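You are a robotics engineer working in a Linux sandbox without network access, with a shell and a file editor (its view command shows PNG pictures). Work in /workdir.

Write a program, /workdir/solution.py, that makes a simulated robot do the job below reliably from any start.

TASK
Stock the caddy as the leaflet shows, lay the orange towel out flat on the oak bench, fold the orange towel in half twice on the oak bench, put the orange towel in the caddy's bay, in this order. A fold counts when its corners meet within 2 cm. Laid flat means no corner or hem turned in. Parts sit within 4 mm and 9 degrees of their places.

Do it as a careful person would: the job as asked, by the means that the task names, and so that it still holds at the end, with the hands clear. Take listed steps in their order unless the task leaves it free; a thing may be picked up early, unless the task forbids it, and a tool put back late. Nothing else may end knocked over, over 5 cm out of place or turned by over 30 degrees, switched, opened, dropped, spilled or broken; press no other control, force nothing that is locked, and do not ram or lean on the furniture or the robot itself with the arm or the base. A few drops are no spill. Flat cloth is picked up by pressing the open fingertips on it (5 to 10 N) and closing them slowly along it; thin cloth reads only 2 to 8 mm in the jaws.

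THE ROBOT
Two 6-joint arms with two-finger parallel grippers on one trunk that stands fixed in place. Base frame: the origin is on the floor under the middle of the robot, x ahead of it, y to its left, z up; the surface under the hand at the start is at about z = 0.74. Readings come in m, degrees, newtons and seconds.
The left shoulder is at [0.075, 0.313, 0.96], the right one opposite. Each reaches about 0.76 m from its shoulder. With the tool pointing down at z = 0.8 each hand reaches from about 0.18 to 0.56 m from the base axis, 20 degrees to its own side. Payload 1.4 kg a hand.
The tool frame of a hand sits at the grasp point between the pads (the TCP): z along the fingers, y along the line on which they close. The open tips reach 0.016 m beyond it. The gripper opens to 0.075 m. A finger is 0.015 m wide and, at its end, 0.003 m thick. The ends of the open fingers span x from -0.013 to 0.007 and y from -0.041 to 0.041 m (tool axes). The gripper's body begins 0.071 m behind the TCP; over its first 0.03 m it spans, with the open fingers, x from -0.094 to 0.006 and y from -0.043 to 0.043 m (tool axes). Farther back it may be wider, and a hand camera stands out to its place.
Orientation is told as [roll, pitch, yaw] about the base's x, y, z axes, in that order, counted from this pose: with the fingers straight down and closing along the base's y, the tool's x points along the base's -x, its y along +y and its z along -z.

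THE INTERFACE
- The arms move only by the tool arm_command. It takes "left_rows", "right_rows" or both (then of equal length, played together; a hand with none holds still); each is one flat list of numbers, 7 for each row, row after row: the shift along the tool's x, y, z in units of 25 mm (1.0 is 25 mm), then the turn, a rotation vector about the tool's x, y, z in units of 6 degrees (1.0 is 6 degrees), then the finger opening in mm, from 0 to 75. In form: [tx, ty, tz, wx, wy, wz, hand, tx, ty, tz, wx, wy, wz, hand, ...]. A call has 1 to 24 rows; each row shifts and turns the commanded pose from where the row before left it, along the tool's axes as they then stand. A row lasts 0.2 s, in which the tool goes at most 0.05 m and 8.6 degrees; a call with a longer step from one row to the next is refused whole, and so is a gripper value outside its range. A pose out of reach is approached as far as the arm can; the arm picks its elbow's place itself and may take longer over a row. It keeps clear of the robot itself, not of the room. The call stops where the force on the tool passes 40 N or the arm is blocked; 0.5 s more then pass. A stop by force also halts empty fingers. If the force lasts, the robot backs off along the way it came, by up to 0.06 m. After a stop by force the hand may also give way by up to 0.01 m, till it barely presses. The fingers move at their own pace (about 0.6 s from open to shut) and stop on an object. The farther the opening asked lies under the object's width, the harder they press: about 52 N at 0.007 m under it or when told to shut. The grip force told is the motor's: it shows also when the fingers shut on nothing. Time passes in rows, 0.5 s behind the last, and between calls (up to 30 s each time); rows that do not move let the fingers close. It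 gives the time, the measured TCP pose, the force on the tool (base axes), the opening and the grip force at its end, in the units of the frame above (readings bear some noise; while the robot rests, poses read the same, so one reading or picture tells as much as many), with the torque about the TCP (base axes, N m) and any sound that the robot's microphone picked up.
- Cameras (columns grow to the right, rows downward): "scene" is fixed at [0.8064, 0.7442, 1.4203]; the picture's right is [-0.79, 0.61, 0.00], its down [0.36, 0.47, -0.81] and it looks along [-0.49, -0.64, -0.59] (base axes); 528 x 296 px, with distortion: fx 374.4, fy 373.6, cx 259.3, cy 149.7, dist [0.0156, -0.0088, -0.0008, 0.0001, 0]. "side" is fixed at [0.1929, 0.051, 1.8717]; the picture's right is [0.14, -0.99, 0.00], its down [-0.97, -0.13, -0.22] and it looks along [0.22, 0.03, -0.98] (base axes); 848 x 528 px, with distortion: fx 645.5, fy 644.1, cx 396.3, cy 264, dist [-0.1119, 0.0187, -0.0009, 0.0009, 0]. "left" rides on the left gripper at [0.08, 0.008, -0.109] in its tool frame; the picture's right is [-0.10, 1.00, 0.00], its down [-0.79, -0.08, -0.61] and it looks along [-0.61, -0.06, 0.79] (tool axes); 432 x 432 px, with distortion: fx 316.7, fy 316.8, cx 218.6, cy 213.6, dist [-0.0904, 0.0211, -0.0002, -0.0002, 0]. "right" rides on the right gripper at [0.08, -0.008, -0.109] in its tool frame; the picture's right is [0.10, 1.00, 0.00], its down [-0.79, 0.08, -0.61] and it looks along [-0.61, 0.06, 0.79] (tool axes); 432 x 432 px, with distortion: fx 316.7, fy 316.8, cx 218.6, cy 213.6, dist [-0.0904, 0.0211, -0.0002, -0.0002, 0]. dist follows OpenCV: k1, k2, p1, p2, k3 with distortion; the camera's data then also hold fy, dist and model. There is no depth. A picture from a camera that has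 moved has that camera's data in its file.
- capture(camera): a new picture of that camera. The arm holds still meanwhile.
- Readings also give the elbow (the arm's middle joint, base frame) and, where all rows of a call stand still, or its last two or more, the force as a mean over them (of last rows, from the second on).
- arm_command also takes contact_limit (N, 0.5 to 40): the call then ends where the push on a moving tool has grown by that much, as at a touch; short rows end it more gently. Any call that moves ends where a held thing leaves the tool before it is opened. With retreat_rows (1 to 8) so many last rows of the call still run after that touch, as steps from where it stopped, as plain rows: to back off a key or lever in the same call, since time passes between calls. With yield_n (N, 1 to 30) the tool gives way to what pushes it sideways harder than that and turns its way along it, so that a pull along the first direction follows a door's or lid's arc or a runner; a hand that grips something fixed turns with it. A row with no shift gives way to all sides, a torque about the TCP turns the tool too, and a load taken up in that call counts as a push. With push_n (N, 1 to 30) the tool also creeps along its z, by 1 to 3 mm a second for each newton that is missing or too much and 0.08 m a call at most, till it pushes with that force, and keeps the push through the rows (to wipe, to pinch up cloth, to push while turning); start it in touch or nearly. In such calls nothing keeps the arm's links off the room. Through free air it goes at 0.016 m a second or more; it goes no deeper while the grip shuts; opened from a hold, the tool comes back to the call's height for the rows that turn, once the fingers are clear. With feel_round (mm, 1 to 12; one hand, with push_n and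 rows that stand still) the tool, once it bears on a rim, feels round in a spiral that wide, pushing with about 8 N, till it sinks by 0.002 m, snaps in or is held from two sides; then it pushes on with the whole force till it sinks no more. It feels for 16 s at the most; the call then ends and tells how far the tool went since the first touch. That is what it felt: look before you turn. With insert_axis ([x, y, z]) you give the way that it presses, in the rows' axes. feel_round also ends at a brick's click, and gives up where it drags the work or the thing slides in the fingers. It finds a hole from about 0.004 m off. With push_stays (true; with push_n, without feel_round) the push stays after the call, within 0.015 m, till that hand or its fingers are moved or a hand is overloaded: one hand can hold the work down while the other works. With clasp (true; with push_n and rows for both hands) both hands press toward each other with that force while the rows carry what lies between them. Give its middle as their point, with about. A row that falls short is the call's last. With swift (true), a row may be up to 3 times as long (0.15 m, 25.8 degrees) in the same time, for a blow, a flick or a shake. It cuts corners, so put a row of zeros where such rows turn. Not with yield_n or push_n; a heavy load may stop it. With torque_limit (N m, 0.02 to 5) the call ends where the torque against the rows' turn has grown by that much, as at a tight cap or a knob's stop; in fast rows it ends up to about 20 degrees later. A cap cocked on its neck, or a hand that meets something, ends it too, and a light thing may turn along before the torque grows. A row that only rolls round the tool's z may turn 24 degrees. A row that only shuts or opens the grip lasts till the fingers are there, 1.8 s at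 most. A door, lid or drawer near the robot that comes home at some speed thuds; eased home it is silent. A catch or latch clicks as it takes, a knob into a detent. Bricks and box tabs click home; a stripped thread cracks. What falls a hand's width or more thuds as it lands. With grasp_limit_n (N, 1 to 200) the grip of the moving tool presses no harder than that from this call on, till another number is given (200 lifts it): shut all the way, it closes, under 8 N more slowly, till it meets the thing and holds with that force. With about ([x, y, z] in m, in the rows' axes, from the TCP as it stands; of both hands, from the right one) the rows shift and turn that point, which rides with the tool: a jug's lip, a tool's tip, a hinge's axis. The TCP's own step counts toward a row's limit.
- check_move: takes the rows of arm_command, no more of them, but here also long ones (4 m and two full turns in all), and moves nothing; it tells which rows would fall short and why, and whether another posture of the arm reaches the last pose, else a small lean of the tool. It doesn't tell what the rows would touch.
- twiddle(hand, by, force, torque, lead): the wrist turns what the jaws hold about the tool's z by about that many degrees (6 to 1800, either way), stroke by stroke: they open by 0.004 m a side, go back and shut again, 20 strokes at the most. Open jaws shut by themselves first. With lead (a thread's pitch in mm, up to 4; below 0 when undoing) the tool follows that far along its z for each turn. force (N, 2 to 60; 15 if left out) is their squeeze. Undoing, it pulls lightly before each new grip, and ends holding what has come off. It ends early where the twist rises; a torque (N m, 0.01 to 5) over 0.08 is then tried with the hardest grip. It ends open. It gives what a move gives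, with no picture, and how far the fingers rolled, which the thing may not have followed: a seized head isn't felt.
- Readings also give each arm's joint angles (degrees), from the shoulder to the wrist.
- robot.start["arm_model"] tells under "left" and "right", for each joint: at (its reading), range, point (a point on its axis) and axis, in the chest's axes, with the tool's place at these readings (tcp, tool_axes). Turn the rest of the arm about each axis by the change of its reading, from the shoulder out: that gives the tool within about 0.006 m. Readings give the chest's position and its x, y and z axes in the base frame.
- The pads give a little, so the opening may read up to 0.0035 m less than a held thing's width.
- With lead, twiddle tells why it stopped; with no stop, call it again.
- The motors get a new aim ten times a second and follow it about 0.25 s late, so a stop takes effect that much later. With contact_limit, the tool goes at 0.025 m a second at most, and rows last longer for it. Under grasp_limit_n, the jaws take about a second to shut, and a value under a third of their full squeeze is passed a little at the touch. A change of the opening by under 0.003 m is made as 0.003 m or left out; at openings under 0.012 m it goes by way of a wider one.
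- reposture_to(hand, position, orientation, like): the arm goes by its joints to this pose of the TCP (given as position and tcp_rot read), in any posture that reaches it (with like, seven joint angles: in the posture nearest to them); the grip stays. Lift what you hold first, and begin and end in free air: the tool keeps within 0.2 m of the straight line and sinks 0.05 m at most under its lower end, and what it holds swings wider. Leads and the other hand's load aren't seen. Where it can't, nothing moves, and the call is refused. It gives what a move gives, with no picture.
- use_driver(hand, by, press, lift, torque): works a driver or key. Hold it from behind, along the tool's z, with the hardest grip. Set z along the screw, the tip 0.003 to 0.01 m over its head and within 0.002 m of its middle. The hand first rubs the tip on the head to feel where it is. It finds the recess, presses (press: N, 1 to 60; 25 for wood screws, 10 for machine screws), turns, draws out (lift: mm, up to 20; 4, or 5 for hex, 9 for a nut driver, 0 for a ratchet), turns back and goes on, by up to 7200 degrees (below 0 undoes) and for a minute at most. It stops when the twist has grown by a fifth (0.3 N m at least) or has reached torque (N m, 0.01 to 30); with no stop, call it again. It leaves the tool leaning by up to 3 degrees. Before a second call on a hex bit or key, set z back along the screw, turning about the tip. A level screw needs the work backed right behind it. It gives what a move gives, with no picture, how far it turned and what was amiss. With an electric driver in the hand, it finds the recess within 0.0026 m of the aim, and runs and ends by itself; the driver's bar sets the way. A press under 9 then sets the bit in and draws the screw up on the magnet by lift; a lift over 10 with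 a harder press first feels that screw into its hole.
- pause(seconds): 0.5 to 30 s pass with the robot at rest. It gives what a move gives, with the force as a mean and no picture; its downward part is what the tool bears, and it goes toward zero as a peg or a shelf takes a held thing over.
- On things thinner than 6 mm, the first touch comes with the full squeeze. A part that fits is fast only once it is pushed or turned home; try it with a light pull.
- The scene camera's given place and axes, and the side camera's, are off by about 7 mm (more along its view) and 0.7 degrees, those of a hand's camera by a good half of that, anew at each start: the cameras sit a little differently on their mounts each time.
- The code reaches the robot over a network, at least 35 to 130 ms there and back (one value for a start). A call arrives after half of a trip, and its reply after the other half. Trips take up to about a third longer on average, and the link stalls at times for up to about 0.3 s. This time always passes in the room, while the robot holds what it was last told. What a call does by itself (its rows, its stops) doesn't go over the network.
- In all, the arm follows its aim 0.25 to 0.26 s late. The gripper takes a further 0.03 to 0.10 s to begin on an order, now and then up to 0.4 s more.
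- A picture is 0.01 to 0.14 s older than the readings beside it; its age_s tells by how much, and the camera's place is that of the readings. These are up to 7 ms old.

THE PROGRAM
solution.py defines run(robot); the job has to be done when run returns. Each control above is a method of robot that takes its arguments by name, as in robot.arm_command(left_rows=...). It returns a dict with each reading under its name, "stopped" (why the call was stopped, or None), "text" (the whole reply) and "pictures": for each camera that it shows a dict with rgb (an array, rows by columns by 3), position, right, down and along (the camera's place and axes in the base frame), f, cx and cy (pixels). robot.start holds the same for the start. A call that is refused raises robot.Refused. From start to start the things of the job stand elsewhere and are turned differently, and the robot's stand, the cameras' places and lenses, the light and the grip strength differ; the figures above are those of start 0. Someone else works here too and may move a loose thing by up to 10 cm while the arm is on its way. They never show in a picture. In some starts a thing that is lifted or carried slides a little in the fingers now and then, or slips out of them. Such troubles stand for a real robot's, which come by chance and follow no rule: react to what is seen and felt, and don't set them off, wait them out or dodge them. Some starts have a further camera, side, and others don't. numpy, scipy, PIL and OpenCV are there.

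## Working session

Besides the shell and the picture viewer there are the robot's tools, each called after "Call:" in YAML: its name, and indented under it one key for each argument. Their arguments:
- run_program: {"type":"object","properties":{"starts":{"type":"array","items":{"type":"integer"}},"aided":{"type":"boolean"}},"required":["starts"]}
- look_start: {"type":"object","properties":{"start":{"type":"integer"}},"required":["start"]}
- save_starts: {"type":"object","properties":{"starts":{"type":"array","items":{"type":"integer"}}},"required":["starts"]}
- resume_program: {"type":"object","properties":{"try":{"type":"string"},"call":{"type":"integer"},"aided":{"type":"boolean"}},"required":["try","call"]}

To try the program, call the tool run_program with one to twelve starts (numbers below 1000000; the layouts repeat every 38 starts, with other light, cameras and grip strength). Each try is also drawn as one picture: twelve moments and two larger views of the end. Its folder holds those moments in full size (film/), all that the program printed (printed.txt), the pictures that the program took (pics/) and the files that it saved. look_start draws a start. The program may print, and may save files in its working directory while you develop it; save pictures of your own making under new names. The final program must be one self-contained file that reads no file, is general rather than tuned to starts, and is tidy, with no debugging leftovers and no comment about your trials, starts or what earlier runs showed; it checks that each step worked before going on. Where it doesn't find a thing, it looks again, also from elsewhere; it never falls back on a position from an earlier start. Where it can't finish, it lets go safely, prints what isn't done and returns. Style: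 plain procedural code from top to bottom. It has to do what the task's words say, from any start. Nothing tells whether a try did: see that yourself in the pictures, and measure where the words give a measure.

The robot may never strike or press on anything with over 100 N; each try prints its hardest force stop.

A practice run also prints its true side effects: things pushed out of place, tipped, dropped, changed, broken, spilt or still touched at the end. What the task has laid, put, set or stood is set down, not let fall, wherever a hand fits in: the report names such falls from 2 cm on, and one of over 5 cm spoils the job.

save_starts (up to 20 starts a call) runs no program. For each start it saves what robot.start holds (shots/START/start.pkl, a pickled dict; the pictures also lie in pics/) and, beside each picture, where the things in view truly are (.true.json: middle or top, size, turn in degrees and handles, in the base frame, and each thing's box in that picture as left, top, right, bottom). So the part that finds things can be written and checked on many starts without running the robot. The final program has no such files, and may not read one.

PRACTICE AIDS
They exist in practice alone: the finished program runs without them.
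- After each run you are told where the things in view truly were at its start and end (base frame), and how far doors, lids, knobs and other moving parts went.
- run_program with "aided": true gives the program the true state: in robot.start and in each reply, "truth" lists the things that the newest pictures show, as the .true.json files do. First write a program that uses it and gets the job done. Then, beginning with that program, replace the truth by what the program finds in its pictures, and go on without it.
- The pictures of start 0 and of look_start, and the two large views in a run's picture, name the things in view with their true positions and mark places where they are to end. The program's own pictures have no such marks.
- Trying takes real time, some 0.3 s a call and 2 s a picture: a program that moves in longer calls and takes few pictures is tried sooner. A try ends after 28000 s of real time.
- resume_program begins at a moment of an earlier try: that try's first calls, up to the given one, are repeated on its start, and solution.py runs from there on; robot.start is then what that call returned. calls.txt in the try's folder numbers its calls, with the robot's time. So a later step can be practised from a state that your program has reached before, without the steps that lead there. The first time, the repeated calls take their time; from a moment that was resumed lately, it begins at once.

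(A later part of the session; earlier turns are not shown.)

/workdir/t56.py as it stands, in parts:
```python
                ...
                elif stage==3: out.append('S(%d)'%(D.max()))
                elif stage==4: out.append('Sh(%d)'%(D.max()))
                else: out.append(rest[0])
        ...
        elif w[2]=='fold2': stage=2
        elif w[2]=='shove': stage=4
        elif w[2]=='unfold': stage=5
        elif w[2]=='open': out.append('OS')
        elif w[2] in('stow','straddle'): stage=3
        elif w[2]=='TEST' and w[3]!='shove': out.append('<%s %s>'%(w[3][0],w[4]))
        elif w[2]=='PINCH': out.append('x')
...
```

Call:
run_program:
  starts: [190,191,192,193,198,199,203,206,208,210,212,214]
  aided: true

```text
start 190: the program ran to its end; ended at 2152 s after 1429 calls; force stops 0; side effects: none; picture: runs/041_start190/film.png
truly, at the start (base frame, m): grey cleaning caddy middle [0.407, -0.29, 0.754], turned -10.0 degrees; blue screen spray middle [0.515, 0.417, 0.808], turned -93.0 degrees; red air blower middle [0.44, 0.419, 0.808], turned -93.0 degrees; white swab tube middle [0.446, 0.347, 0.787], turned -93.0 degrees; yellow key brush middle [0.605, 0.29, 0.794], turned 172.0 degrees; green gel tub middle [0.345, 0.425, 0.772], turned -93.0 degrees; purple lube bottle middle [0.318, 0.354, 0.786], turned -93.0 degrees; pink keycap puller middle [0.381, 0.351, 0.798], turned -93.0 degrees; orange towel middle [0.464, 0.112, 0.758], its own corners [[0.428, 0.151, 0.743], [0.353, 0.051, 0.75], [0.599, 0.05, 0.743], [0.55, 0.24, 0.744]], 38% lying open; oak bench top [0.607, 0.03, 0.74], turned -90.0 degrees; caddy's bay top [0.396, -0.347, 0.746], turned -10.0 degrees; beige supplies tray middle [0.418, 0.387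, 0.746], turned -93.0 degrees
truly, at the end (base frame, m): grey cleaning caddy middle [0.407, -0.29, 0.754], turned -10.0 degrees; blue screen spray middle [0.345, -0.144, 0.81], turned 136.0 degrees; red air blower middle [0.408, -0.155, 0.81], turned -146.0 degrees; white swab tube middle [0.469, -0.166, 0.789], turned 146.0 degrees; yellow key brush middle [0.521, -0.176, 0.8], turned 86.0 degrees; green gel tub middle [0.357, -0.202, 0.774], turned 55.0 degrees; purple lube bottle middle [0.432, -0.217, 0.788], turned -149.0 degrees; pink keycap puller middle [0.489, -0.228, 0.8], turned 169.0 degrees; orange towel middle [0.347, 0.014, 0.752], its own corners [[0.276, -0.056, 0.749], [0.272, -0.06, 0.757], [0.272, -0.042, 0.758], [0.284, -0.067, 0.743]], 27% lying open; oak bench top [0.607, 0.03, 0.74], turned -90.0 degrees; caddy's bay top [0.396, -0.347, 0.746], turned -10.0 degrees; beige supplies tray middle [0.418, 0.387, 0.746], turned -93.0 degrees; light tiles lead middle [0.442, -0.637, 1.012]; light tiles plug middle [0.5, -0.623, 1.0], turned -180.0 degrees

start 191: the program ran to its end; ended at 826 s after 604 calls; force stops 0; side effects: none; picture: runs/041_start191/film.png
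truly, at the start (base frame, m): grey cleaning caddy middle [0.46, -0.345, 0.754], turned -93.0 degrees; blue screen spray middle [0.426, 0.383, 0.808], turned -83.0 degrees; red air blower middle [0.351, 0.372, 0.808], turned -83.0 degrees; white swab tube middle [0.37, 0.302, 0.787], turned -83.0 degrees; yellow key brush middle [0.633, 0.315, 0.794], turned 119.0 degrees; green gel tub middle [0.257, 0.36, 0.772], turned -83.0 degrees; purple lube bottle middle [0.243, 0.286, 0.786], turned -83.0 degrees; pink keycap puller middle [0.305, 0.294, 0.798], turned -83.0 degrees; orange towel middle [0.35, 0.088, 0.758], its own corners [[0.304, 0.114, 0.743], [0.292, -0.018, 0.748], [0.483, 0.074, 0.743], [0.372, 0.226, 0.744]], 38% lying open; oak bench top [0.557, 0.03, 0.74], turned -90.0 degrees; caddy's bay top [0.401, -0.342, 0.746], turned -93.0 degrees; beige supplies tray middle [0.336, 0.336, 0.746], turned -83.0 degrees; caddy leaflet middle [0.679, 0.039, 0.873], turned -85.0 degrees
truly, at the end (base frame, m): grey cleaning caddy middle [0.46, -0.345, 0.754], turned -93.0 degrees; blue screen spray middle [0.596, -0.263, 0.81], turned -174.0 degrees; red air blower middle [0.594, -0.327, 0.81], turned -144.0 degrees; white swab tube middle [0.59, -0.389, 0.789], turned 62.0 degrees; yellow key brush middle [0.587, -0.444, 0.8], turned 36.0 degrees; green gel tub middle [0.298, -0.117, 0.768], turned 170.0 degrees; purple lube bottle middle [0.537, -0.359, 0.788], turned -168.0 degrees; pink keycap puller middle [0.533, -0.416, 0.8], turned 152.0 degrees; orange towel middle [0.35, 0.088, 0.758], its own corners [[0.304, 0.114, 0.743], [0.292, -0.018, 0.748], [0.483, 0.074, 0.743], [0.372, 0.226, 0.744]], 38% lying open; oak bench top [0.557, 0.03,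 0.74], turned -90.0 degrees; caddy's bay top [0.401, -0.342, 0.746], turned -93.0 degrees; beige supplies tray middle [0.336, 0.336, 0.746], turned -83.0 degrees; light tiles lead middle [0.392, -0.637, 1.012]; light tiles plug middle [0.45, -0.623, 1.0], turned -180.0 degrees
not done: stock the green supply, lay the towel flat, fold the towel twice, put the towel in the bay

start 192: the program ran to its end; ended at 2114 s after 1475 calls; force stops 0; side effects: none; picture: runs/041_start192/film.png
truly, at the start (base frame, m): grey cleaning caddy middle [0.507, -0.415, 0.754], turned -79.0 degrees; blue screen spray middle [0.488, 0.375, 0.808], turned -86.0 degrees; red air blower middle [0.413, 0.368, 0.808], turned -86.0 degrees; white swab tube middle [0.428, 0.297, 0.787], turned -86.0 degrees; yellow key brush middle [0.512, 0.277, 0.798], turned 142.0 degrees; green gel tub middle [0.318, 0.361, 0.772], turned -86.0 degrees; purple lube bottle middle [0.301, 0.287, 0.786], turned -86.0 degrees; pink keycap puller middle [0.363, 0.292, 0.798], turned -86.0 degrees; orange towel middle [0.391, 0.036, 0.758], its own corners [[0.355, 0.076, 0.743], [0.303, -0.049, 0.748], [0.511, -0.017, 0.743], [0.448, 0.17, 0.744]], 39% lying open; oak bench top [0.607, -0.02, 0.74], turned -90.0 degrees; caddy's bay top [0.45, -0.426, 0.746], turned -79.0 degrees; beige supplies tray middle [0.396, 0.332, 0.746], turned -86.0 degrees; caddy leaflet middle [0.71, -0.037, 0.873], turned -92.0 degrees
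truly, at the end (base frame, m): grey cleaning caddy middle [0.507, -0.415, 0.754], turned -79.0 degrees; blue screen spray middle [0.622, -0.305, 0.81], turned 130.0 degrees; red air blower middle [0.632, -0.366, 0.81], turned 140.0 degrees; white swab tube middle [0.645, -0.427, 0.789], turned 100.0 degrees; yellow key brush middle [0.654, -0.482, 0.8], turned 10.0 degrees; green gel tub middle [0.571, -0.339, 0.774], turned 154.0 degrees; purple lube bottle middle [0.585, -0.412, 0.788], turned 147.0 degrees; pink keycap puller middle [0.596, -0.468, 0.8], turned 170.0 degrees; orange towel middle [0.432, 0.037, 0.743], its own corners [[0.29, -0.136, 0.745], [0.602, -0.102, 0.745], [0.58, 0.203, 0.743], [0.263, 0.182, 0.743]], 100% lying open; oak bench top [0.607, -0.02, 0.74], turned -90.0 degrees; caddy's bay top [0.45, -0.426, 0.746], turned -79.0 degrees; beige supplies tray middle [0.396, 0.332, 0.746], turned -86.0 degrees; light tiles lead middle [0.442, -0.687, 1.012]; light tiles plug middle [0.5, -0.673, 1.0], turned -180.0 degrees

start 193: the program ran to its end; ended at 2121 s after 1508 calls; force stops 0; side effects: none; picture: runs/041_start193/film.png
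truly, at the start (base frame, m): grey cleaning caddy middle [0.332, -0.326, 0.754], turned -171.0 degrees; blue screen spray middle [0.415, 0.324, 0.808], turned -86.0 degrees; red air blower middle [0.34, 0.317, 0.808], turned -86.0 degrees; white swab tube middle [0.355, 0.246, 0.787], turned -86.0 degrees; yellow key brush middle [0.51, 0.3, 0.794], turned 16.0 degrees; green gel tub middle [0.245, 0.309, 0.772], turned -86.0 degrees; purple lube bottle middle [0.228, 0.236, 0.786], turned -86.0 degrees; pink keycap puller middle [0.29, 0.241, 0.798], turned -86.0 degrees; orange towel middle [0.414, 0.062, 0.758], its own corners [[0.378, 0.101, 0.743], [0.303, 0.001, 0.75], [0.549, 0.0, 0.743], [0.5, 0.19, 0.744]], 38% lying open; oak bench top [0.557, -0.02, 0.74], turned -90.0 degrees; caddy's bay top [0.323, -0.268, 0.746], turned -171.0 degrees; beige supplies tray middle [0.323, 0.281, 0.746], turned -86.0 degrees; caddy leaflet middle [0.704, -0.046, 0.873], turned -83.0 degrees
truly, at the end (base frame, m): grey cleaning caddy middle [0.332, -0.326, 0.754], turned -171.0 degrees; blue screen spray middle [0.442, -0.443, 0.81], turned 146.0 degrees; red air blower middle [0.38, -0.452, 0.81], turned 139.0 degrees; white swab tube middle [0.318, -0.463, 0.789], turned 146.0 degrees; yellow key brush middle [0.263, -0.473, 0.8], turned -146.0 degrees; green gel tub middle [0.41, -0.39, 0.774], turned 45.0 degrees; purple lube bottle middle [0.335, -0.403, 0.788], turned -115.0 degrees; pink keycap puller middle [0.279, -0.412, 0.8], turned -144.0 degrees; orange towel middle [0.332, 0.064, 0.75], its own corners [[0.256, 0.209, 0.743], [0.304, 0.002, 0.743], [0.218, -0.101, 0.743], [0.276, 0.203, 0.75]], 49% lying open; oak bench top [0.557, -0.02, 0.74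], turned -90.0 degrees; caddy's bay top [0.323, -0.268, 0.746], turned -171.0 degrees; beige supplies tray middle [0.325, 0.337, 0.746], turned -86.0 degrees; light tiles lead middle [0.392, -0.687, 1.012]; light tiles plug middle [0.45, -0.673, 1.0], turned -180.0 degrees

start 198: the program ran to its end; ended at 2117 s after 1477 calls; force stops 3, the hardest at 43 N; side effects: none; picture: runs/041_start198/film.png
truly, at the start (base frame, m): grey cleaning caddy middle [0.414, -0.446, 0.754], turned -95.0 degrees; blue screen spray middle [0.488, 0.322, 0.808], turned -93.0 degrees; red air blower middle [0.413, 0.324, 0.808], turned -93.0 degrees; white swab tube middle [0.419, 0.252, 0.787], turned -93.0 degrees; yellow key brush middle [0.492, 0.251, 0.798], turned -108.0 degrees; green gel tub middle [0.318, 0.329, 0.772], turned -93.0 degrees; purple lube bottle middle [0.291, 0.258, 0.786], turned -93.0 degrees; pink keycap puller middle [0.354, 0.255, 0.798], turned -93.0 degrees; orange towel middle [0.341, 0.014, 0.757], its own corners [[0.293, 0.04, 0.743], [0.279, -0.092, 0.753], [0.469, -0.011, 0.743], [0.359, 0.17, 0.744]], 41% lying open; oak bench top [0.557, -0.07, 0.74], turned -90.0 degrees; caddy's bay top [0.356, -0.441, 0.746], turned -95.0 degrees; beige supplies tray middle [0.391, 0.291, 0.746], turned -93.0 degrees; caddy leaflet middle [0.741, -0.097, 0.873], turned -102.0 degrees
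truly, at the end (base frame, m): grey cleaning caddy middle [0.414, -0.446, 0.754], turned -95.0 degrees; blue screen spray middle [0.554, -0.369, 0.81], turned -127.0 degrees; red air blower middle [0.549, -0.433, 0.81], turned -149.0 degrees; white swab tube middle [0.542, -0.496, 0.789], turned 127.0 degrees; yellow key brush middle [0.538, -0.549, 0.8], turned -166.0 degrees; green gel tub middle [0.496, -0.389, 0.774], turned -165.0 degrees; purple lube bottle middle [0.489, -0.464, 0.788], turned -114.0 degrees; pink keycap puller middle [0.484, -0.522, 0.8], turned 165.0 degrees; orange towel middle [0.351, 0.046, 0.746], its own corners [[0.283, -0.111, 0.761], [0.276, -0.106, 0.743], [0.282, 0.212, 0.743], [0.275, 0.195, 0.758]], 51% lying open; oak bench top [0.557, -0.07, 0.74], turned -90.0 degrees; caddy's bay top [0.355, -0.441, 0.746], turned -95.0 degrees; beige supplies tray middle [0.392, 0.338, 0.746], turned -92.0 degrees; light tiles lead middle [0.392, -0.737, 1.012]; light tiles plug middle [0.45, -0.723, 1.0], turned -180.0 degrees

start 199: the program ran to its end; ended at 2199 s after 1534 calls; force stops 1, the hardest at 46 N; side effects: none; picture: runs/041_start199/film.png
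truly, at the start (base frame, m): grey cleaning caddy middle [0.554, -0.425, 0.754], turned -1.0 degrees; blue screen spray middle [0.599, 0.278, 0.808], turned -89.0 degrees; red air blower middle [0.524, 0.275, 0.808], turned -89.0 degrees; white swab tube middle [0.535, 0.203, 0.787], turned -89.0 degrees; yellow key brush middle [0.699, 0.154, 0.794], turned 41.0 degrees; green gel tub middle [0.429, 0.272, 0.772], turned -89.0 degrees; purple lube bottle middle [0.407, 0.2, 0.786], turned -89.0 degrees; pink keycap puller middle [0.47, 0.201, 0.798], turned -89.0 degrees; orange towel middle [0.514, -0.069, 0.757], its own corners [[0.481, -0.027, 0.743], [0.419, -0.149, 0.748], [0.634, -0.136, 0.743], [0.588, 0.075, 0.744]], 41% lying open; oak bench top [0.707, -0.12, 0.74], turned -90.0 degrees; caddy's bay top [0.553, -0.483, 0.746], turned -1.0 degrees; beige supplies tray middle [0.505, 0.24, 0.746], turned -89.0 degrees
truly, at the end (base frame, m): grey cleaning caddy middle [0.554, -0.425, 0.754], turned -1.0 degrees; blue screen spray middle [0.468, -0.29, 0.81], turned -179.0 degrees; red air blower middle [0.532, -0.292, 0.81], turned -144.0 degrees; white swab tube middle [0.594, -0.293, 0.789], turned -170.0 degrees; yellow key brush middle [0.649, -0.294, 0.8], turned -55.0 degrees; green gel tub middle [0.492, -0.348, 0.774], turned 109.0 degrees; purple lube bottle middle [0.566, -0.349, 0.788], turned 83.0 degrees; pink keycap puller middle [0.624, -0.351, 0.8], turned -143.0 degrees; orange towel middle [0.464, 0.034, 0.743], its own corners [[0.619, 0.187, 0.743], [0.605, -0.131, 0.744], [0.304, -0.116, 0.752], [0.308, 0.191, 0.752]], 97% lying open; oak bench top [0.707, -0.12, 0.74], turned -90.0 degrees; caddy's bay top [0.553, -0.483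, 0.746], turned -1.0 degrees; beige supplies tray middle [0.505, 0.334, 0.746], turned -88.0 degrees

start 203: the program ran to its end; ended at 2146 s after 1547 calls; force stops 0; side effects: none; picture: runs/041_start203/film.png
truly, at the start (base frame, m): grey cleaning caddy middle [0.524, -0.368, 0.754], turned 75.0 degrees; blue screen spray middle [0.416, 0.432, 0.808], turned -85.0 degrees; red air blower middle [0.342, 0.424, 0.808], turned -85.0 degrees; white swab tube middle [0.358, 0.353, 0.787], turned -85.0 degrees; yellow key brush middle [0.537, 0.329, 0.794], turned 179.0 degrees; green gel tub middle [0.247, 0.415, 0.772], turned -85.0 degrees; purple lube bottle middle [0.231, 0.341, 0.786], turned -85.0 degrees; pink keycap puller middle [0.294, 0.347, 0.798], turned -85.0 degrees; orange towel middle [0.349, 0.116, 0.758], its own corners [[0.309, 0.154, 0.743], [0.274, 0.02, 0.748], [0.475, 0.081, 0.743], [0.393, 0.263, 0.744]], 39% lying open; oak bench top [0.557, 0.03, 0.74], turned -90.0 degrees; caddy's bay top [0.58, -0.384, 0.746], turned 75.0 degrees; beige supplies tray middle [0.325, 0.388, 0.746], turned -85.0 degrees; caddy leaflet middle [0.711, 0.065, 0.873], turned -105.0 degrees
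truly, at the end (base frame, m): grey cleaning caddy middle [0.524, -0.368, 0.754], turned 75.0 degrees; blue screen spray middle [0.374, -0.42, 0.81], turned 89.0 degrees; red air blower middle [0.391, -0.359, 0.81], turned 145.0 degrees; white swab tube middle [0.405, -0.298, 0.789], turned 123.0 degrees; yellow key brush middle [0.422, -0.246, 0.8], turned 85.0 degrees; green gel tub middle [0.435, -0.411, 0.774], turned 111.0 degrees; purple lube bottle middle [0.453, -0.341, 0.788], turned -174.0 degrees; pink keycap puller middle [0.469, -0.282, 0.8], turned 167.0 degrees; orange towel middle [0.309, -0.007, 0.754], its own corners [[0.253, -0.061, 0.8], [0.257, -0.08, 0.752], [0.251, -0.072, 0.756], [0.229, -0.084, 0.744]], 27% lying open; oak bench top [0.557, 0.03, 0.74], turned -90.0 degrees; caddy's bay top [0.58, -0.384, 0.746], turned 75.0 degrees; beige supplies tray middle [0.325, 0.388, 0.746], turned -85.0 degrees; light tiles lead middle [0.392, -0.637, 1.012]; light tiles plug middle [0.45, -0.623, 1.0], turned -180.0 degrees

start 206: the program ran to its end; ended at 2106 s after 1418 calls; force stops 0; side effects: none; picture: runs/041_start206/film.png
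truly, at the start (base frame, m): grey cleaning caddy middle [0.461, -0.405, 0.754], turned -104.0 degrees; blue screen spray middle [0.474, 0.333, 0.808], turned -98.0 degrees; red air blower middle [0.399, 0.341, 0.808], turned -98.0 degrees; white swab tube middle [0.399, 0.269, 0.787], turned -98.0 degrees; yellow key brush middle [0.565, 0.28, 0.794], turned -75.0 degrees; green gel tub middle [0.305, 0.355, 0.772], turned -98.0 degrees; purple lube bottle middle [0.272, 0.287, 0.786], turned -98.0 degrees; pink keycap puller middle [0.335, 0.278, 0.798], turned -98.0 degrees; orange towel middle [0.398, 0.02, 0.758], its own corners [[0.376, 0.066, 0.743], [0.29, -0.033, 0.751], [0.491, -0.07, 0.743], [0.505, 0.116, 0.744]], 37% lying open; oak bench top [0.607, -0.02, 0.74], turned -90.0 degrees; caddy's bay top [0.405, -0.39, 0.746], turned -104.0 degrees; beige supplies tray middle [0.375, 0.311, 0.746], turned -98.0 degrees
truly, at the end (base frame, m): grey cleaning caddy middle [0.461, -0.405, 0.754], turned -104.0 degrees; blue screen spray middle [0.611, -0.352, 0.81], turned 145.0 degrees; red air blower middle [0.594, -0.412, 0.81], turned 42.0 degrees; white swab tube middle [0.581, -0.474, 0.789], turned 63.0 degrees; yellow key brush middle [0.567, -0.527, 0.8], turned 167.0 degrees; green gel tub middle [0.552, -0.362, 0.774], turned 113.0 degrees; purple lube bottle middle [0.534, -0.434, 0.788], turned 124.0 degrees; pink keycap puller middle [0.518, -0.491, 0.8], turned 131.0 degrees; orange towel middle [0.436, 0.018, 0.747], its own corners [[0.405, 0.19, 0.743], [0.362, -0.114, 0.743], [0.314, -0.108, 0.743], [0.408, 0.19, 0.749]], 51% lying open; oak bench top [0.607, -0.02, 0.74], turned -90.0 degrees; caddy's bay top [0.405, -0.39, 0.746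], turned -104.0 degrees; beige supplies tray middle [0.375, 0.311, 0.746], turned -98.0 degrees; light tiles lead middle [0.442, -0.687, 1.012]; light tiles plug middle [0.5, -0.673, 1.0], turned -180.0 degrees

start 208: the program ran to its end; ended at 2140 s after 1451 calls; force stops 0; side effects: none; picture: runs/041_start208/film.png
truly, at the start (base frame, m): grey cleaning caddy middle [0.511, -0.36, 0.754], turned 14.0 degrees; blue screen spray middle [0.533, 0.421, 0.808], turned -79.0 degrees; red air blower middle [0.46, 0.404, 0.808], turned -79.0 degrees; white swab tube middle [0.484, 0.335, 0.787], turned -79.0 degrees; yellow key brush middle [0.569, 0.294, 0.794], turned 179.0 degrees; green gel tub middle [0.367, 0.385, 0.772], turned -79.0 degrees; purple lube bottle middle [0.358, 0.31, 0.786], turned -79.0 degrees; pink keycap puller middle [0.42, 0.323, 0.798], turned -79.0 degrees; orange towel middle [0.476, 0.091, 0.755], its own corners [[0.436, 0.134, 0.743], [0.39, 0.0, 0.743], [0.594, 0.056, 0.743], [0.55, 0.248, 0.745]], 46% lying open; oak bench top [0.658, 0.03, 0.74], turned -90.0 degrees; caddy's bay top [0.525, -0.417, 0.746], turned 14.0 degrees; beige supplies tray middle [0.447, 0.367, 0.746], turned -79.0 degrees
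truly, at the end (base frame, m): grey cleaning caddy middle [0.511, -0.36, 0.754], turned 14.0 degrees; blue screen spray middle [0.395, -0.252, 0.81], turned 174.0 degrees; red air blower middle [0.456, -0.238, 0.81], turned -153.0 degrees; white swab tube middle [0.517, -0.223, 0.789], turned -175.0 degrees; yellow key brush middle [0.57, -0.21, 0.8], turned 87.0 degrees; green gel tub middle [0.432, -0.302, 0.774], turned 105.0 degrees; purple lube bottle middle [0.504, -0.285, 0.788], turned 92.0 degrees; pink keycap puller middle [0.559, -0.27, 0.8], turned -172.0 degrees; orange towel middle [0.358, 0.036, 0.746], its own corners [[0.28, 0.178, 0.762], [0.274, 0.189, 0.743], [0.301, -0.127, 0.747], [0.293, -0.124, 0.76]], 51% lying open; oak bench top [0.658, 0.03, 0.74], turned -90.0 degrees; caddy's bay top [0.525, -0.417, 0.746], turned 14.0 degrees; beige supplies tray middle [0.447, 0.367, 0.746], turned -79.0 degrees; light tiles lead middle [0.492, -0.637, 1.012]; light tiles plug middle [0.55, -0.623, 1.0], turned -180.0 degrees

start 210: the program ran to its end; ended at 2139 s after 1391 calls; force stops 0; side effects: none; picture: runs/041_start210/film.png
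truly, at the start (base frame, m): grey cleaning caddy middle [0.478, -0.295, 0.754], turned -14.0 degrees; blue screen spray middle [0.562, 0.318, 0.808], turned -83.0 degrees; red air blower middle [0.488, 0.307, 0.808], turned -83.0 degrees; white swab tube middle [0.507, 0.237, 0.787], turned -83.0 degrees; yellow key brush middle [0.652, 0.234, 0.794], turned 168.0 degrees; green gel tub middle [0.394, 0.295, 0.772], turned -83.0 degrees; purple lube bottle middle [0.38, 0.221, 0.786], turned -83.0 degrees; pink keycap puller middle [0.443, 0.229, 0.798], turned -83.0 degrees; orange towel middle [0.514, 0.043, 0.758], its own corners [[0.482, 0.086, 0.743], [0.418, -0.035, 0.748], [0.629, -0.015, 0.743], [0.583, 0.18, 0.744]], 40% lying open; oak bench top [0.707, -0.07, 0.74], turned -90.0 degrees; caddy's bay top [0.464, -0.351, 0.746], turned -14.0 degrees; beige supplies tray middle [0.473, 0.271, 0.746], turned -83.0 degrees
truly, at the end (base frame, m): grey cleaning caddy middle [0.478, -0.294, 0.754], turned -14.0 degrees; blue screen spray middle [0.425, -0.144, 0.81], turned 175.0 degrees; red air blower middle [0.487, -0.159, 0.81], turned -145.0 degrees; white swab tube middle [0.547, -0.174, 0.789], turned 176.0 degrees; yellow key brush middle [0.6, -0.187, 0.8], turned 64.0 degrees; green gel tub middle [0.435, -0.204, 0.774], turned 94.0 degrees; purple lube bottle middle [0.507, -0.224, 0.788], turned -109.0 degrees; pink keycap puller middle [0.563, -0.236, 0.8], turned 163.0 degrees; orange towel middle [0.458, 0.081, 0.757], its own corners [[0.402, -0.016, 0.753], [0.374, 0.175, 0.743], [0.423, -0.036, 0.743], [0.442, -0.05, 0.749]], 30% lying open; oak bench top [0.707, -0.07, 0.74], turned -90.0 degrees; caddy's bay top [0.465, -0.351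, 0.746], turned -14.0 degrees; beige supplies tray middle [0.475, 0.445, 0.746], turned -82.0 degrees; light tiles lead middle [0.542, -0.737, 1.012]

start 212: the program ran to its end; ended at 2165 s after 1463 calls; force stops 0; side effects: none; picture: runs/041_start212/film.png
truly, at the start (base frame, m): grey cleaning caddy middle [0.439, -0.261, 0.754], turned -1.0 degrees; blue screen spray middle [0.54, 0.373, 0.808], turned -96.0 degrees; red air blower middle [0.466, 0.378, 0.808], turned -96.0 degrees; white swab tube middle [0.468, 0.306, 0.787], turned -96.0 degrees; yellow key brush middle [0.602, 0.348, 0.794], turned 121.0 degrees; green gel tub middle [0.371, 0.388, 0.772], turned -96.0 degrees; purple lube bottle middle [0.341, 0.319, 0.786], turned -96.0 degrees; pink keycap puller middle [0.403, 0.312, 0.798], turned -96.0 degrees; orange towel middle [0.514, 0.112, 0.758], its own corners [[0.478, 0.151, 0.743], [0.403, 0.051, 0.75], [0.649, 0.05, 0.743], [0.6, 0.24, 0.744]], 38% lying open; oak bench top [0.658, 0.03, 0.74], turned -90.0 degrees; caddy's bay top [0.438, -0.32, 0.746], turned -1.0 degrees; beige supplies tray middle [0.442, 0.346, 0.746], turned -96.0 degrees
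truly, at the end (base frame, m): grey cleaning caddy middle [0.439, -0.261, 0.754], turned -1.0 degrees; blue screen spray middle [0.354, -0.127, 0.81], turned 159.0 degrees; red air blower middle [0.417, -0.128, 0.81], turned -177.0 degrees; white swab tube middle [0.479, -0.13, 0.789], turned 159.0 degrees; yellow key brush middle [0.534, -0.13, 0.8], turned 85.0 degrees; green gel tub middle [0.374, -0.185, 0.774], turned 65.0 degrees; purple lube bottle middle [0.451, -0.185, 0.788], turned -135.0 degrees; pink keycap puller middle [0.509, -0.186, 0.8], turned -166.0 degrees; orange towel middle [0.45, 0.117, 0.751], its own corners [[0.422, -0.042, 0.743], [0.424, -0.012, 0.743], [0.375, 0.181, 0.743], [0.339, 0.205, 0.743]], 44% lying open; oak bench top [0.658, 0.03, 0.74], turned -90.0 degrees; caddy's bay top [0.438, -0.32, 0.746], turned -1.0 degrees; beige supplies tray middle [0.445, 0.424, 0.746], turned -96.0 degrees; light tiles lead middle [0.492, -0.637, 1.012]; light tiles plug middle [0.55, -0.623, 1.0], turned -180.0 degrees

start 214: the program ran to its end; ended at 2153 s after 1396 calls; force stops 1, the hardest at 40 N; side effects: none; picture: runs/041_start214/film.png
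truly, at the start (base frame, m): grey cleaning caddy middle [0.416, -0.301, 0.754], turned -2.0 degrees; blue screen spray middle [0.466, 0.337, 0.808], turned -84.0 degrees; red air blower middle [0.392, 0.327, 0.808], turned -84.0 degrees; white swab tube middle [0.409, 0.256, 0.787], turned -84.0 degrees; yellow key brush middle [0.657, 0.223, 0.794], turned -113.0 degrees; green gel tub middle [0.298, 0.317, 0.772], turned -84.0 degrees; purple lube bottle middle [0.282, 0.243, 0.786], turned -84.0 degrees; pink keycap puller middle [0.345, 0.25, 0.798], turned -84.0 degrees; orange towel middle [0.405, 0.076, 0.757], its own corners [[0.371, 0.122, 0.743], [0.312, -0.006, 0.748], [0.523, 0.021, 0.743], [0.463, 0.215, 0.743]], 41% lying open; oak bench top [0.607, -0.02, 0.74], turned -90.0 degrees; caddy's bay top [0.414, -0.36, 0.746], turned -2.0 degrees; beige supplies tray middle [0.376, 0.291, 0.746], turned -84.0 degrees
truly, at the end (base frame, m): grey cleaning caddy middle [0.417, -0.304, 0.754], turned -1.0 degrees; blue screen spray middle [0.333, -0.17, 0.81], turned 169.0 degrees; red air blower middle [0.395, -0.171, 0.81], turned -137.0 degrees; white swab tube middle [0.458, -0.173, 0.789], turned -173.0 degrees; yellow key brush middle [0.511, -0.174, 0.8], turned 169.0 degrees; green gel tub middle [0.355, -0.225, 0.774], turned 79.0 degrees; purple lube bottle middle [0.43, -0.227, 0.788], turned -143.0 degrees; pink keycap puller middle [0.488, -0.23, 0.8], turned 106.0 degrees; orange towel middle [0.424, 0.077, 0.744], its own corners [[0.548, 0.252, 0.743], [0.24, 0.196, 0.743], [0.342, -0.1, 0.749], [0.561, -0.04, 0.743]], 93% lying open; oak bench top [0.607, -0.02, 0.74], turned -90.0 degrees; caddy's bay top [0.416, -0.363, 0.746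], turned -1.0 degrees; beige supplies tray middle [0.379, 0.358, 0.746], turned -84.0 degrees; light tiles lead middle [0.442, -0.687, 1.012]; light tiles plug middle [0.5, -0.673, 1.0], turned -180.0 degrees
```

```bash
cd /workdir; python - <<'E'
s=open('t56.py').read()
s=s.replace("""                elif stage==4:""","""                elif stage==6: out.append('T(%d)'%D.max())
                elif stage==4:""")
s=s.replace("""        elif w[2]=='shove': stage=4""","""        elif w[2]=='shove': stage=4
        elif w[2]=='trim': stage=6
        elif w[2]=='STRIP': out.append('s[%d,%d]'%(float(w[3][1:-1]),float(w[4][:-1])))
        elif w[2]=='PACKET': out.append('p[%d%s]'%(float(w[3]),'' if w[-2]=='True' else '!'))
        elif w[2]=='holds' and stage==6: out.append('w%.1f'%(1000*float(w[-1])))""")
open('t56.py','w').write(s)
E
python t56.py 041; grep -l Traceback runs/041*/log.txt | wc -l; for f in runs/041*/log.txt; do grep -h "Error" $f | head -2; done; paste /tmp/st_a.txt /tmp/st_b.txt | cut -c1-230
```

```text
190 0 @664 0.38 x 0.47 0.72 0.97 @973 F1(14,16) s[16,17] F2(29) p[32!] w9.0 T(34) p[50!] w8.5 T(34) p[43!] w10.3 T(29) p[58] w14.3 T(33) p[56] w9.9 T(42) p[53!] |no| 0.26 DO PD 0.41 0.72 x 0.72 x 0.72 0.91 1.0 @1944 F1(7,13) s[9,14] F2(20) p[28] w15.0
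191 1 
192 2 @627 0.39 0.84 0.94 1.0 @931 way x F1(306,313) way x F1(308,313) way x F1(309,313) way x F1(309,313) |no| 1.0 @1100 way x F1(309,313) way x F1(309,313) way x F1(309,313) way x F1(309,313) |no| 1.0 @1262 way x F1(309,313) way x F1(309,313) way x F1(309,313) way x F1(308,313) |no| 1.0 @1429 way x F1(308,313) way x F1(308,313) way x F1(308,313) way x F1(308,313) |no| 1.0 @1596 way x F1(307,313) way x F1(306,313) way x F1(306,313) way x F1(306,313) |no| 1.0 @1760 way x F1(306,313) way x F1(306,313) way x F1(306,313) way x F1(306,313) |no| 1.0 @1922 way x F1(305,313) way x F1(306,313) way x F1(306,313) way x F1(306,313) |no| 1.0 @2082 way x
193 3 @620 0.38 0.91 0.86 1.0 @919 F1(7,27) s[9,30] |no| 0.52 OS th OS 0.82 1.0 @1251 F1(7,19) s[5,21] |no| 0.52 OS 0.85 1.0 @1532 F1(6,11) s[11,16] F2(16) p[41] w14.4 T(19) p[19] w11.8 T(22) p[49] w14.1 T(22) p[20] w14.1 T(23) p[24] w8.4 T(30) p[52] |no| 0.27 DO 0.45
198 8 @618 0.41 0.88 0.89 0.99 @945 F1(19,20) |no| 0.52 OS th OS th OS 0.55 0.58 0.61 0.63 0.64 0.64 0.66 PD 0.68 0.92 1.0 @2007 F1(8,18) s[9,21] |no|
199 9 @572 0.41 0.96 x 0.92 0.94 0.96 0.99 @1058 F1(10,16) s[37,21] |no| 0.5 OS th OS x OS 0.61 0.63 0.95 x 0.98 @1593 F1(17,24) |no| 0.53 OS x OS 0.94 1.0 @1928 F1(1,11) s[14,25] |no| 0.52 OS x OS th OS
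203 13 @573 0.39 0.75 0.73 1.0 @859 F1(5,12) s[13,14] F2(18) p[20] w6.8 T(18) p[25] w7.0 T(15) p[12] w6.8 T(16) p[16] w8.6 T(15) p[18] w8.6 T(17) p[19] |no| 0.27 DO 0.5 OS x OS x OS 0.43 0.95 1.0 @1780 F1(1,8) s[3,16] F2(17) p[21] w14.1 T(20) p[25] w15.4 T(22) p[27] w11.0 T(32) p[48] w11.6
206 16 @758 0.37 0.75 x 0.73 0.92 0.98 x 0.96 0.99 @1286 F1(6,10) s[13,8] F2(35) p[38!] w7.0 T(41) p[27!] w8.9 T(27) p[22] w8.9 T(32) p[42] w10.4 T(38) p[37] w16.6 T(34) p[39!] |no| 0.25 DO 0.47 OS th OS x OS x OS x 0.47 x
208 18 @624 0.46 0.88 0.91 0.95 x 0.94 0.94 1.0 @1224 F1(5,12) s[9,14] F2(13) p[17] w6.7 T(14) p[22] w9.0 T(20) p[31] w11.3 T(21) p[26] w11.3 T(18) p[24] w11.3 T(21) p[26] |no| 0.26 DO 0.36 0.37 0.55 0.99 @2044
210 20 @668 0.4 0.97 0.98 @947 F1(5,8) s[13,29] |no| 0.51 OS 0.99 1.0 @1269 F1(22,65) |no| 0.56 OS x OS 0.95 x 0.99 @1597 F1(7,10) s[12,11] F2(29) p[34] w8.1 T(25) p[39] w10.9 T(24) p[37] w12.1 T(28) p[56] w13.0 T(38) p[35] w10.2 T(51) p[43] |no| 0.27 DO
212 22 @590 0.38 0.53 0.89 0.96 @933 F1(6,19) s[12,21] |no| 0.5 OS x OS th OS th OS 0.97 x 0.97 0.94 0.99 0.99 @1623 F1(14,17) s[17,20] F2(19) p[22!] w16.1 T(27) p[30!] w13.5 T(27) p[30!] w10.4 T(28) p[52] w10.6 T(28) p[50] w9.1 T(39) p[46!] |no| 0.24 DO
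214 24 @597 0.41 0.73 0.95 PD 0.2 DO 0.55 0.51 0.55 0.53 PD 0.25 DO 0.38 0.49 0.69 0.92 PD 0.92 0.94 x 0.92 0.89
11
    if tag == 'seen' and state['reply']['time'] > CAP: raise TimeoutError('cap')
TimeoutError: cap
    if tag == 'seen' and state['reply']['time'] > CAP: raise TimeoutError('cap')
TimeoutError: cap
    if tag == 'seen' and state['reply']['time'] > CAP: raise TimeoutError('cap')
TimeoutError: cap
    if tag == 'seen' and state['reply']['time'] > CAP: raise TimeoutError('cap')
TimeoutError: cap
    if tag == 'seen' and state['reply']['time'] > CAP: raise TimeoutError('cap')
TimeoutError: cap
    if tag == 'seen' and state['reply']['time'] > CAP: raise TimeoutError('cap')
TimeoutError: cap
    if tag == 'seen' and state['reply']['time'] > CAP: raise TimeoutError('cap')
TimeoutError: cap
    if tag == 'seen' and state['reply']['time'] > CAP: raise TimeoutError('cap')
TimeoutError: cap
    if tag == 'seen' and state['reply']['time'] > CAP: raise TimeoutError('cap')
TimeoutError: cap
    if tag == 'seen' and state['reply']['time'] > CAP: raise TimeoutError('cap')
TimeoutError: cap
    if tag == 'seen' and state['reply']['time'] > CAP: raise TimeoutError('cap')
TimeoutError: cap
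0 - ye 15/15@10 wh 15/13@40 re 13/13@50 bl 16/14@20 pi 15/13@50 pu 15/11@56 gr 16/12@10 7s	0 - ye 15/15@10 wh 15/13@40 re 13/13@50 bl 16/14@20 pi 15/13@50 pu 15/11@56 gr 16/12@10 7s
1 L ye 14/15@40 wh 16/11@50 re 14/12@50 bl 16/13@30 pi 15/14@40 pu 14/11@50 gr 15/10@56 7s	1 L ye 14/15@40 wh 16/11@50 re 14/12@50 bl 16/13@30 pi 15/14@40 pu 14/11@50 gr 15/10@56 6s
2 L ye 14/9@40 wh 15/9@50 re 14/12@50 bl 15/11@30 pi 14/11@40 pu 14/9@40 gr 15/11@50 10s	2 L ye 14/9@40 wh 15/9@50 re 14/12@50 bl 15/11@30 pi 14/11@40 pu 14/9@40 gr 15/11@50 10s
3 L ye 15/15@10 wh 16/16@10 re 13/13@30 bl 16/16@20 pi 15/13@10 pu 13/12@-0 gr 14/12@10 7s	3 L ye 15/15@10 wh 16/16@10 re 13/13@30 bl 16/16@20 pi 15/13@10 pu 14/12@-0 gr 14/12@10 7s
4 L ye 11/15@40 wh 16/13@40 re 14/13@50 bl 16/14@20 pi 15/13@50 pu 16/12@56 gr 16/11@10 8s	4 L ye 11/15@40 wh 16/13@40 re 14/13@50 bl 16/14@20 pi 15/13@50 pu 16/12@56 gr 16/11@10 7s
5 L ye 13/15@10 wh 16/14@40 re 14/13@50 bl 16/16@20 pi 15/13@10 pu 16/11@-10 gr 16/13@10 9s	5 L ye 13/15@10 wh 16/14@40 re 14/13@50 bl 16/16@20 pi 15/13@10 pu 16/11@-10 gr 16/13@10 30s
6 L ye 14/15@-0 wh 16/14@-0 re 13/13@-20 bl 16/14@20 pi 15/14@10 pu 14/13@-10 gr 16/15@10 6s	6 L ye 14/15@-0 wh 16/14@-0 re 13/13@-20 bl 16/14@20 pi 15/14@10 pu 14/13@-10 gr 16/15@10 19s
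7 L ye 15/15@-0 wh 16/14@-0 re 14/13@-20 bl 16/14@20 pi 15/14@-0 pu 15/13@-0 gr 16/15@10 5s	7 L ye 15/15@-0 wh 16/14@-0 re 14/13@-20 bl 16/14@20 pi 15/14@-0 pu 15/13@-0 gr 16/15@10 7s
8 L ye 13/13@50 wh 14/11@50 re 14/12@50 bl 15/14@20 pi 14/14@40 pu 14/12@56 gr 15/10@50 5s	8 L ye 13/13@50 wh 14/11@50 re 14/12@50 bl 15/14@20 pi 14/14@40 pu 14/12@56 gr 15/10@50 7s
9 L ye 13/15@40 wh 16/14@40 re 14/13@50 bl 16/16@20 pi 15/13@50 pu 16/11@-10 gr 15/13@10 6s	9 L ye 13/15@40 wh 16/14@40 re 14/13@50 bl 16/16@20 pi 15/13@50 pu 16/11@-10 gr 15/13@10 12s
10 - ye 5/15@40 wh 16/14@40 re 14/13@50 bl 16/16@20 pi 15/13@50 pu 16/11@-20 gr 16/13@10 6s	10 - ye 5/15@40 wh 16/14@40 re 14/13@50 bl 16/16@20 pi 15/13@50 pu 16/11@-20 gr 16/13@10 25s
11 L ye 15/15@40 wh 16/13@40 re 13/11@10 bl 16/13@10 pi 15/13@40 pu 14/9@40 gr 14/12@10 7s	11 L ye 15/15@40 wh 16/13@40 re 13/11@10 bl 16/13@10 pi 15/13@40 pu 14/9@40 gr 14/12@10 11s
12 - ye 15/15@40 wh 15/11@50 re 13/12@50 bl 16/11@30 pi 15/14@40 pu 15/12@56 gr 16/11@56 6s	12 - ye 15/15@40 wh 15/11@50 re 13/12@50 bl 16/11@30 pi 15/14@40 pu 15/12@56 gr 16/11@56 6s
13 L ye 15/15@-0 wh 16/14@-0 re 14/13@-20 bl 16/14@20 pi 15/15@10 pu 13/13@-0 gr 15/15@10 5s	13 L ye 15/15@-0 wh 16/14@-0 re 14/13@-20 bl 16/14@20 pi 15/15@10 pu 14/13@-0 gr 15/15@10 6s
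14 - ye 15/15@40 wh 16/14@30 re 14/13@30 bl 16/14@20 pi 15/13@40 pu 15/11@56 gr 16/12@10 6s	14 - ye 15/15@40 wh 16/14@30 re 14/13@30 bl 16/14@20 pi 15/13@40 pu 15/11@56 gr 16/12@10 8s
15 - ye 15/15@10 wh 16/14@10 re 14/12@30 bl 16/15@20 pi 15/13@40 pu 15/11@50 gr 16/10@50 6s	15 - ye 15/15@10 wh 16/14@10 re 14/12@30 bl 16/15@20 pi 15/13@40 pu 15/11@50 gr 16/10@50 7s
16 - ye 14/13@30 wh 15/9@50 re 12/7@30 bl 15/11@30 pi 15/12@40 pu 14/9@50 gr 14/6@40 9s	16 - ye 14/13@30 wh 15/9@50 re 12/7@30 bl 15/11@30 pi 15/12@40 pu 14/9@50 gr 14/6@40 8s
17 - ye 14/15@10 wh 16/13@40 re 14/13@50 bl 16/15@20 pi 15/13@-0 pu 16/11@-10 gr 16/13@10 7s	17 - ye 14/15@10 wh 16/13@40 re 14/13@50 bl 16/15@20 pi 15/13@-0 pu 16/11@-10 gr 16/13@10 8s
18 - ye 15/15@40 wh 16/14@40 re 14/13@50 bl 16/16@20 pi 15/13@20 pu 16/11@-10 gr 16/13@10 7s	18 - ye 15/15@40 wh 16/14@40 re 14/13@50 bl 16/16@20 pi 15/13@20 pu 16/11@-10 gr 16/13@10 7s
19 - ye 13/15@-0 wh 16/14@-0 re 14/14@-20 bl 16/15@20 pi 15/15@10 pu 16/14@-10 gr 16/15@10 3s	19 - ye 13/15@-0 wh 16/14@-0 re 14/14@-20 bl 16/15@20 pi 15/15@10 pu 16/14@-10 gr 16/15@10 3s
20 - ye 14/15@40 wh 16/13@40 re 14/13@50 bl 16/14@30 pi 15/13@50 pu 16/11@56 gr 16/12@10 7s	20 - ye 14/15@40 wh 16/13@40 re 14/13@50 bl 16/14@30 pi 15/13@50 pu 16/11@56 gr 16/12@10 8s
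21 - ye 13/14@20 wh 15/14@20 re 12/11@30 bl 15/14@20 pi 14/12@40 pu 14/9@40 gr 13/5@40 9s	21 - ye 13/14@20 wh 15/14@20 re 12/11@30 bl 15/14@20 pi 14/12@40 pu 14/9@40 gr 13/5@40 12s
22 - ye 14/15@10 wh 16/13@40 re 14/13@50 bl 16/15@20 pi 15/13@50 pu 15/11@56 gr 16/12@10 6s	22 - ye 14/15@10 wh 16/13@40 re 14/13@50 bl 16/15@20 pi 15/13@50 pu 15/11@56 gr 16/12@10 9s
23 - ye 14/15@10 wh 16/14@40 re 14/13@30 bl 16/15@20 pi 15/13@-0 pu 16/11@56 gr 16/12@10 8s	23 - ye 14/15@10 wh 16/14@40 re 14/13@30 bl 16/15@20 pi 15/13@-0 pu 16/11@56 gr 16/12@10 8s
24 - ye 15/15@10 wh 16/14@40 re 13/13@40 bl 16/15@20 pi 14/12@40 pu 14/11@40 gr 13/12@10 7s	24 - ye 15/15@10 wh 16/14@40 re 13/13@40 bl 16/15@20 pi 14/12@40 pu 14/11@40 gr 13/12@10 10s
25 - ye 15/15@10 wh 16/14@40 re 14/13@30 bl 16/15@20 pi 15/13@-0 pu 15/11@56 gr 15/12@10 6s	25 - ye 15/15@10 wh 16/14@40 re 14/13@30 bl 16/15@20 pi 15/13@-0 pu 15/11@56 gr 15/12@10 7s
26 - ye 15/15@40 wh 16/11@50 re 13/11@40 bl 16/12@20 pi 15/14@40 pu 15/12@56 gr 14/9@50 6s	26 - ye 15/15@40 wh 16/11@50 re 13/11@40 bl 16/12@20 pi 15/14@40 pu 15/12@56 gr 14/9@50 7s
27 - ye 14/15@-0 wh 16/14@-0 re 14/13@-20 bl 16/15@20 pi 15/15@10 pu 16/14@-0 gr 16/15@10 5s	27 - ye 14/15@-0 wh 16/14@-0 re 14/13@-20 bl 16/15@20 pi 15/15@10 pu 16/14@-0 gr 16/15@10 5s
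28 - ye 14/15@40 wh 16/15@10 re 13/13@30 bl 16/16@20 pi 15/13@10 pu 14/12@-0 gr 14/12@-0 7s	28 - ye 14/15@40 wh 16/15@10 re 13/13@30 bl 16/16@20 pi 15/13@10 pu 14/12@-0 gr 14/12@-0 7s
29 - ye 15/15@10 wh 16/14@-0 re 14/12@30 bl 16/15@20 pi 15/15@20 pu 15/13@-0 gr 14/13@10 5s	29 - ye 15/15@10 wh 16/14@-0 re 14/12@30 bl 16/15@20 pi 15/15@20 pu 15/13@-0 gr 14/13@10 5s
30 L ye 14/15@-0 wh 14/14@40 re 14/13@30 bl 15/15@20 pi 14/13@-0 pu 6/11@56 gr 13/12@10 5s	30 L ye 14/15@-0 wh 14/14@40 re 14/13@30 bl 15/15@20 pi 14/13@-0 pu 13/11@56 gr 13/12@10 7s
31 L ye 15/15@40 wh 16/14@30 re 14/13@30 bl 16/15@20 pi 15/13@10 pu 14/11@56 gr 15/12@10 7s	31 L ye 15/15@40 wh 16/14@30 re 14/13@30 bl 16/15@20 pi 15/13@10 pu 14/11@56 gr 15/12@10 9s
32 - ye 14/15@40 wh 16/10@30 re 14/12@30 bl 16/11@30 pi 15/13@50 pu 16/12@56 gr 16/12@56 6s	32 - ye 14/15@40 wh 16/10@30 re 14/12@30 bl 16/11@30 pi 15/13@50 pu 16/12@56 gr 16/12@56 7s
33 - ye 14/15@40 wh 16/14@40 re 14/13@50 bl 16/15@20 pi 15/13@50 pu 16/11@56 gr 16/12@10 6s	33 - ye 14/15@40 wh 16/14@40 re 14/13@50 bl 16/15@20 pi 15/13@50 pu 16/11@56 gr 16/12@10 8s
34 - ye 15/15@40 wh 16/13@40 re 14/13@50 bl 16/14@30 pi 15/13@50 pu 16/11@56 gr 16/12@10 6s	34 - ye 15/15@40 wh 16/13@40 re 14/13@50 bl 16/14@30 pi 15/13@50 pu 16/11@56 gr 16/12@10 8s
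35 L ye 14/15@40 wh 16/13@40 re 14/4@30 bl 16/14@20 pi 15/13@50 pu 16/11@56 gr 16/11@10 9s	35 L ye 14/15@40 wh 16/13@40 re 14/4@30 bl 16/14@20 pi 15/13@50 pu 16/11@56 gr 16/11@10 9s
36 - ye 14/11@40 wh 15/10@40 re 12/8@30 bl 15/13@20 pi 15/12@40 pu 14/9@40 gr 14/5@40 8s	36 - ye 14/11@40 wh 15/10@40 re 12/8@30 bl 15/13@20 pi 15/12@40 pu 14/9@40 gr 14/5@40 9s
37 - ye 15/15@40 wh 16/14@30 re 14/13@50 bl 16/15@20 pi 15/12@50 pu 16/12@-0 gr 16/13@10 14s	37 - ye 15/15@40 wh 16/14@30 re 14/13@50 bl 16/15@20 pi 15/12@50 pu 16/12@-0 gr 16/13@10 7s
```

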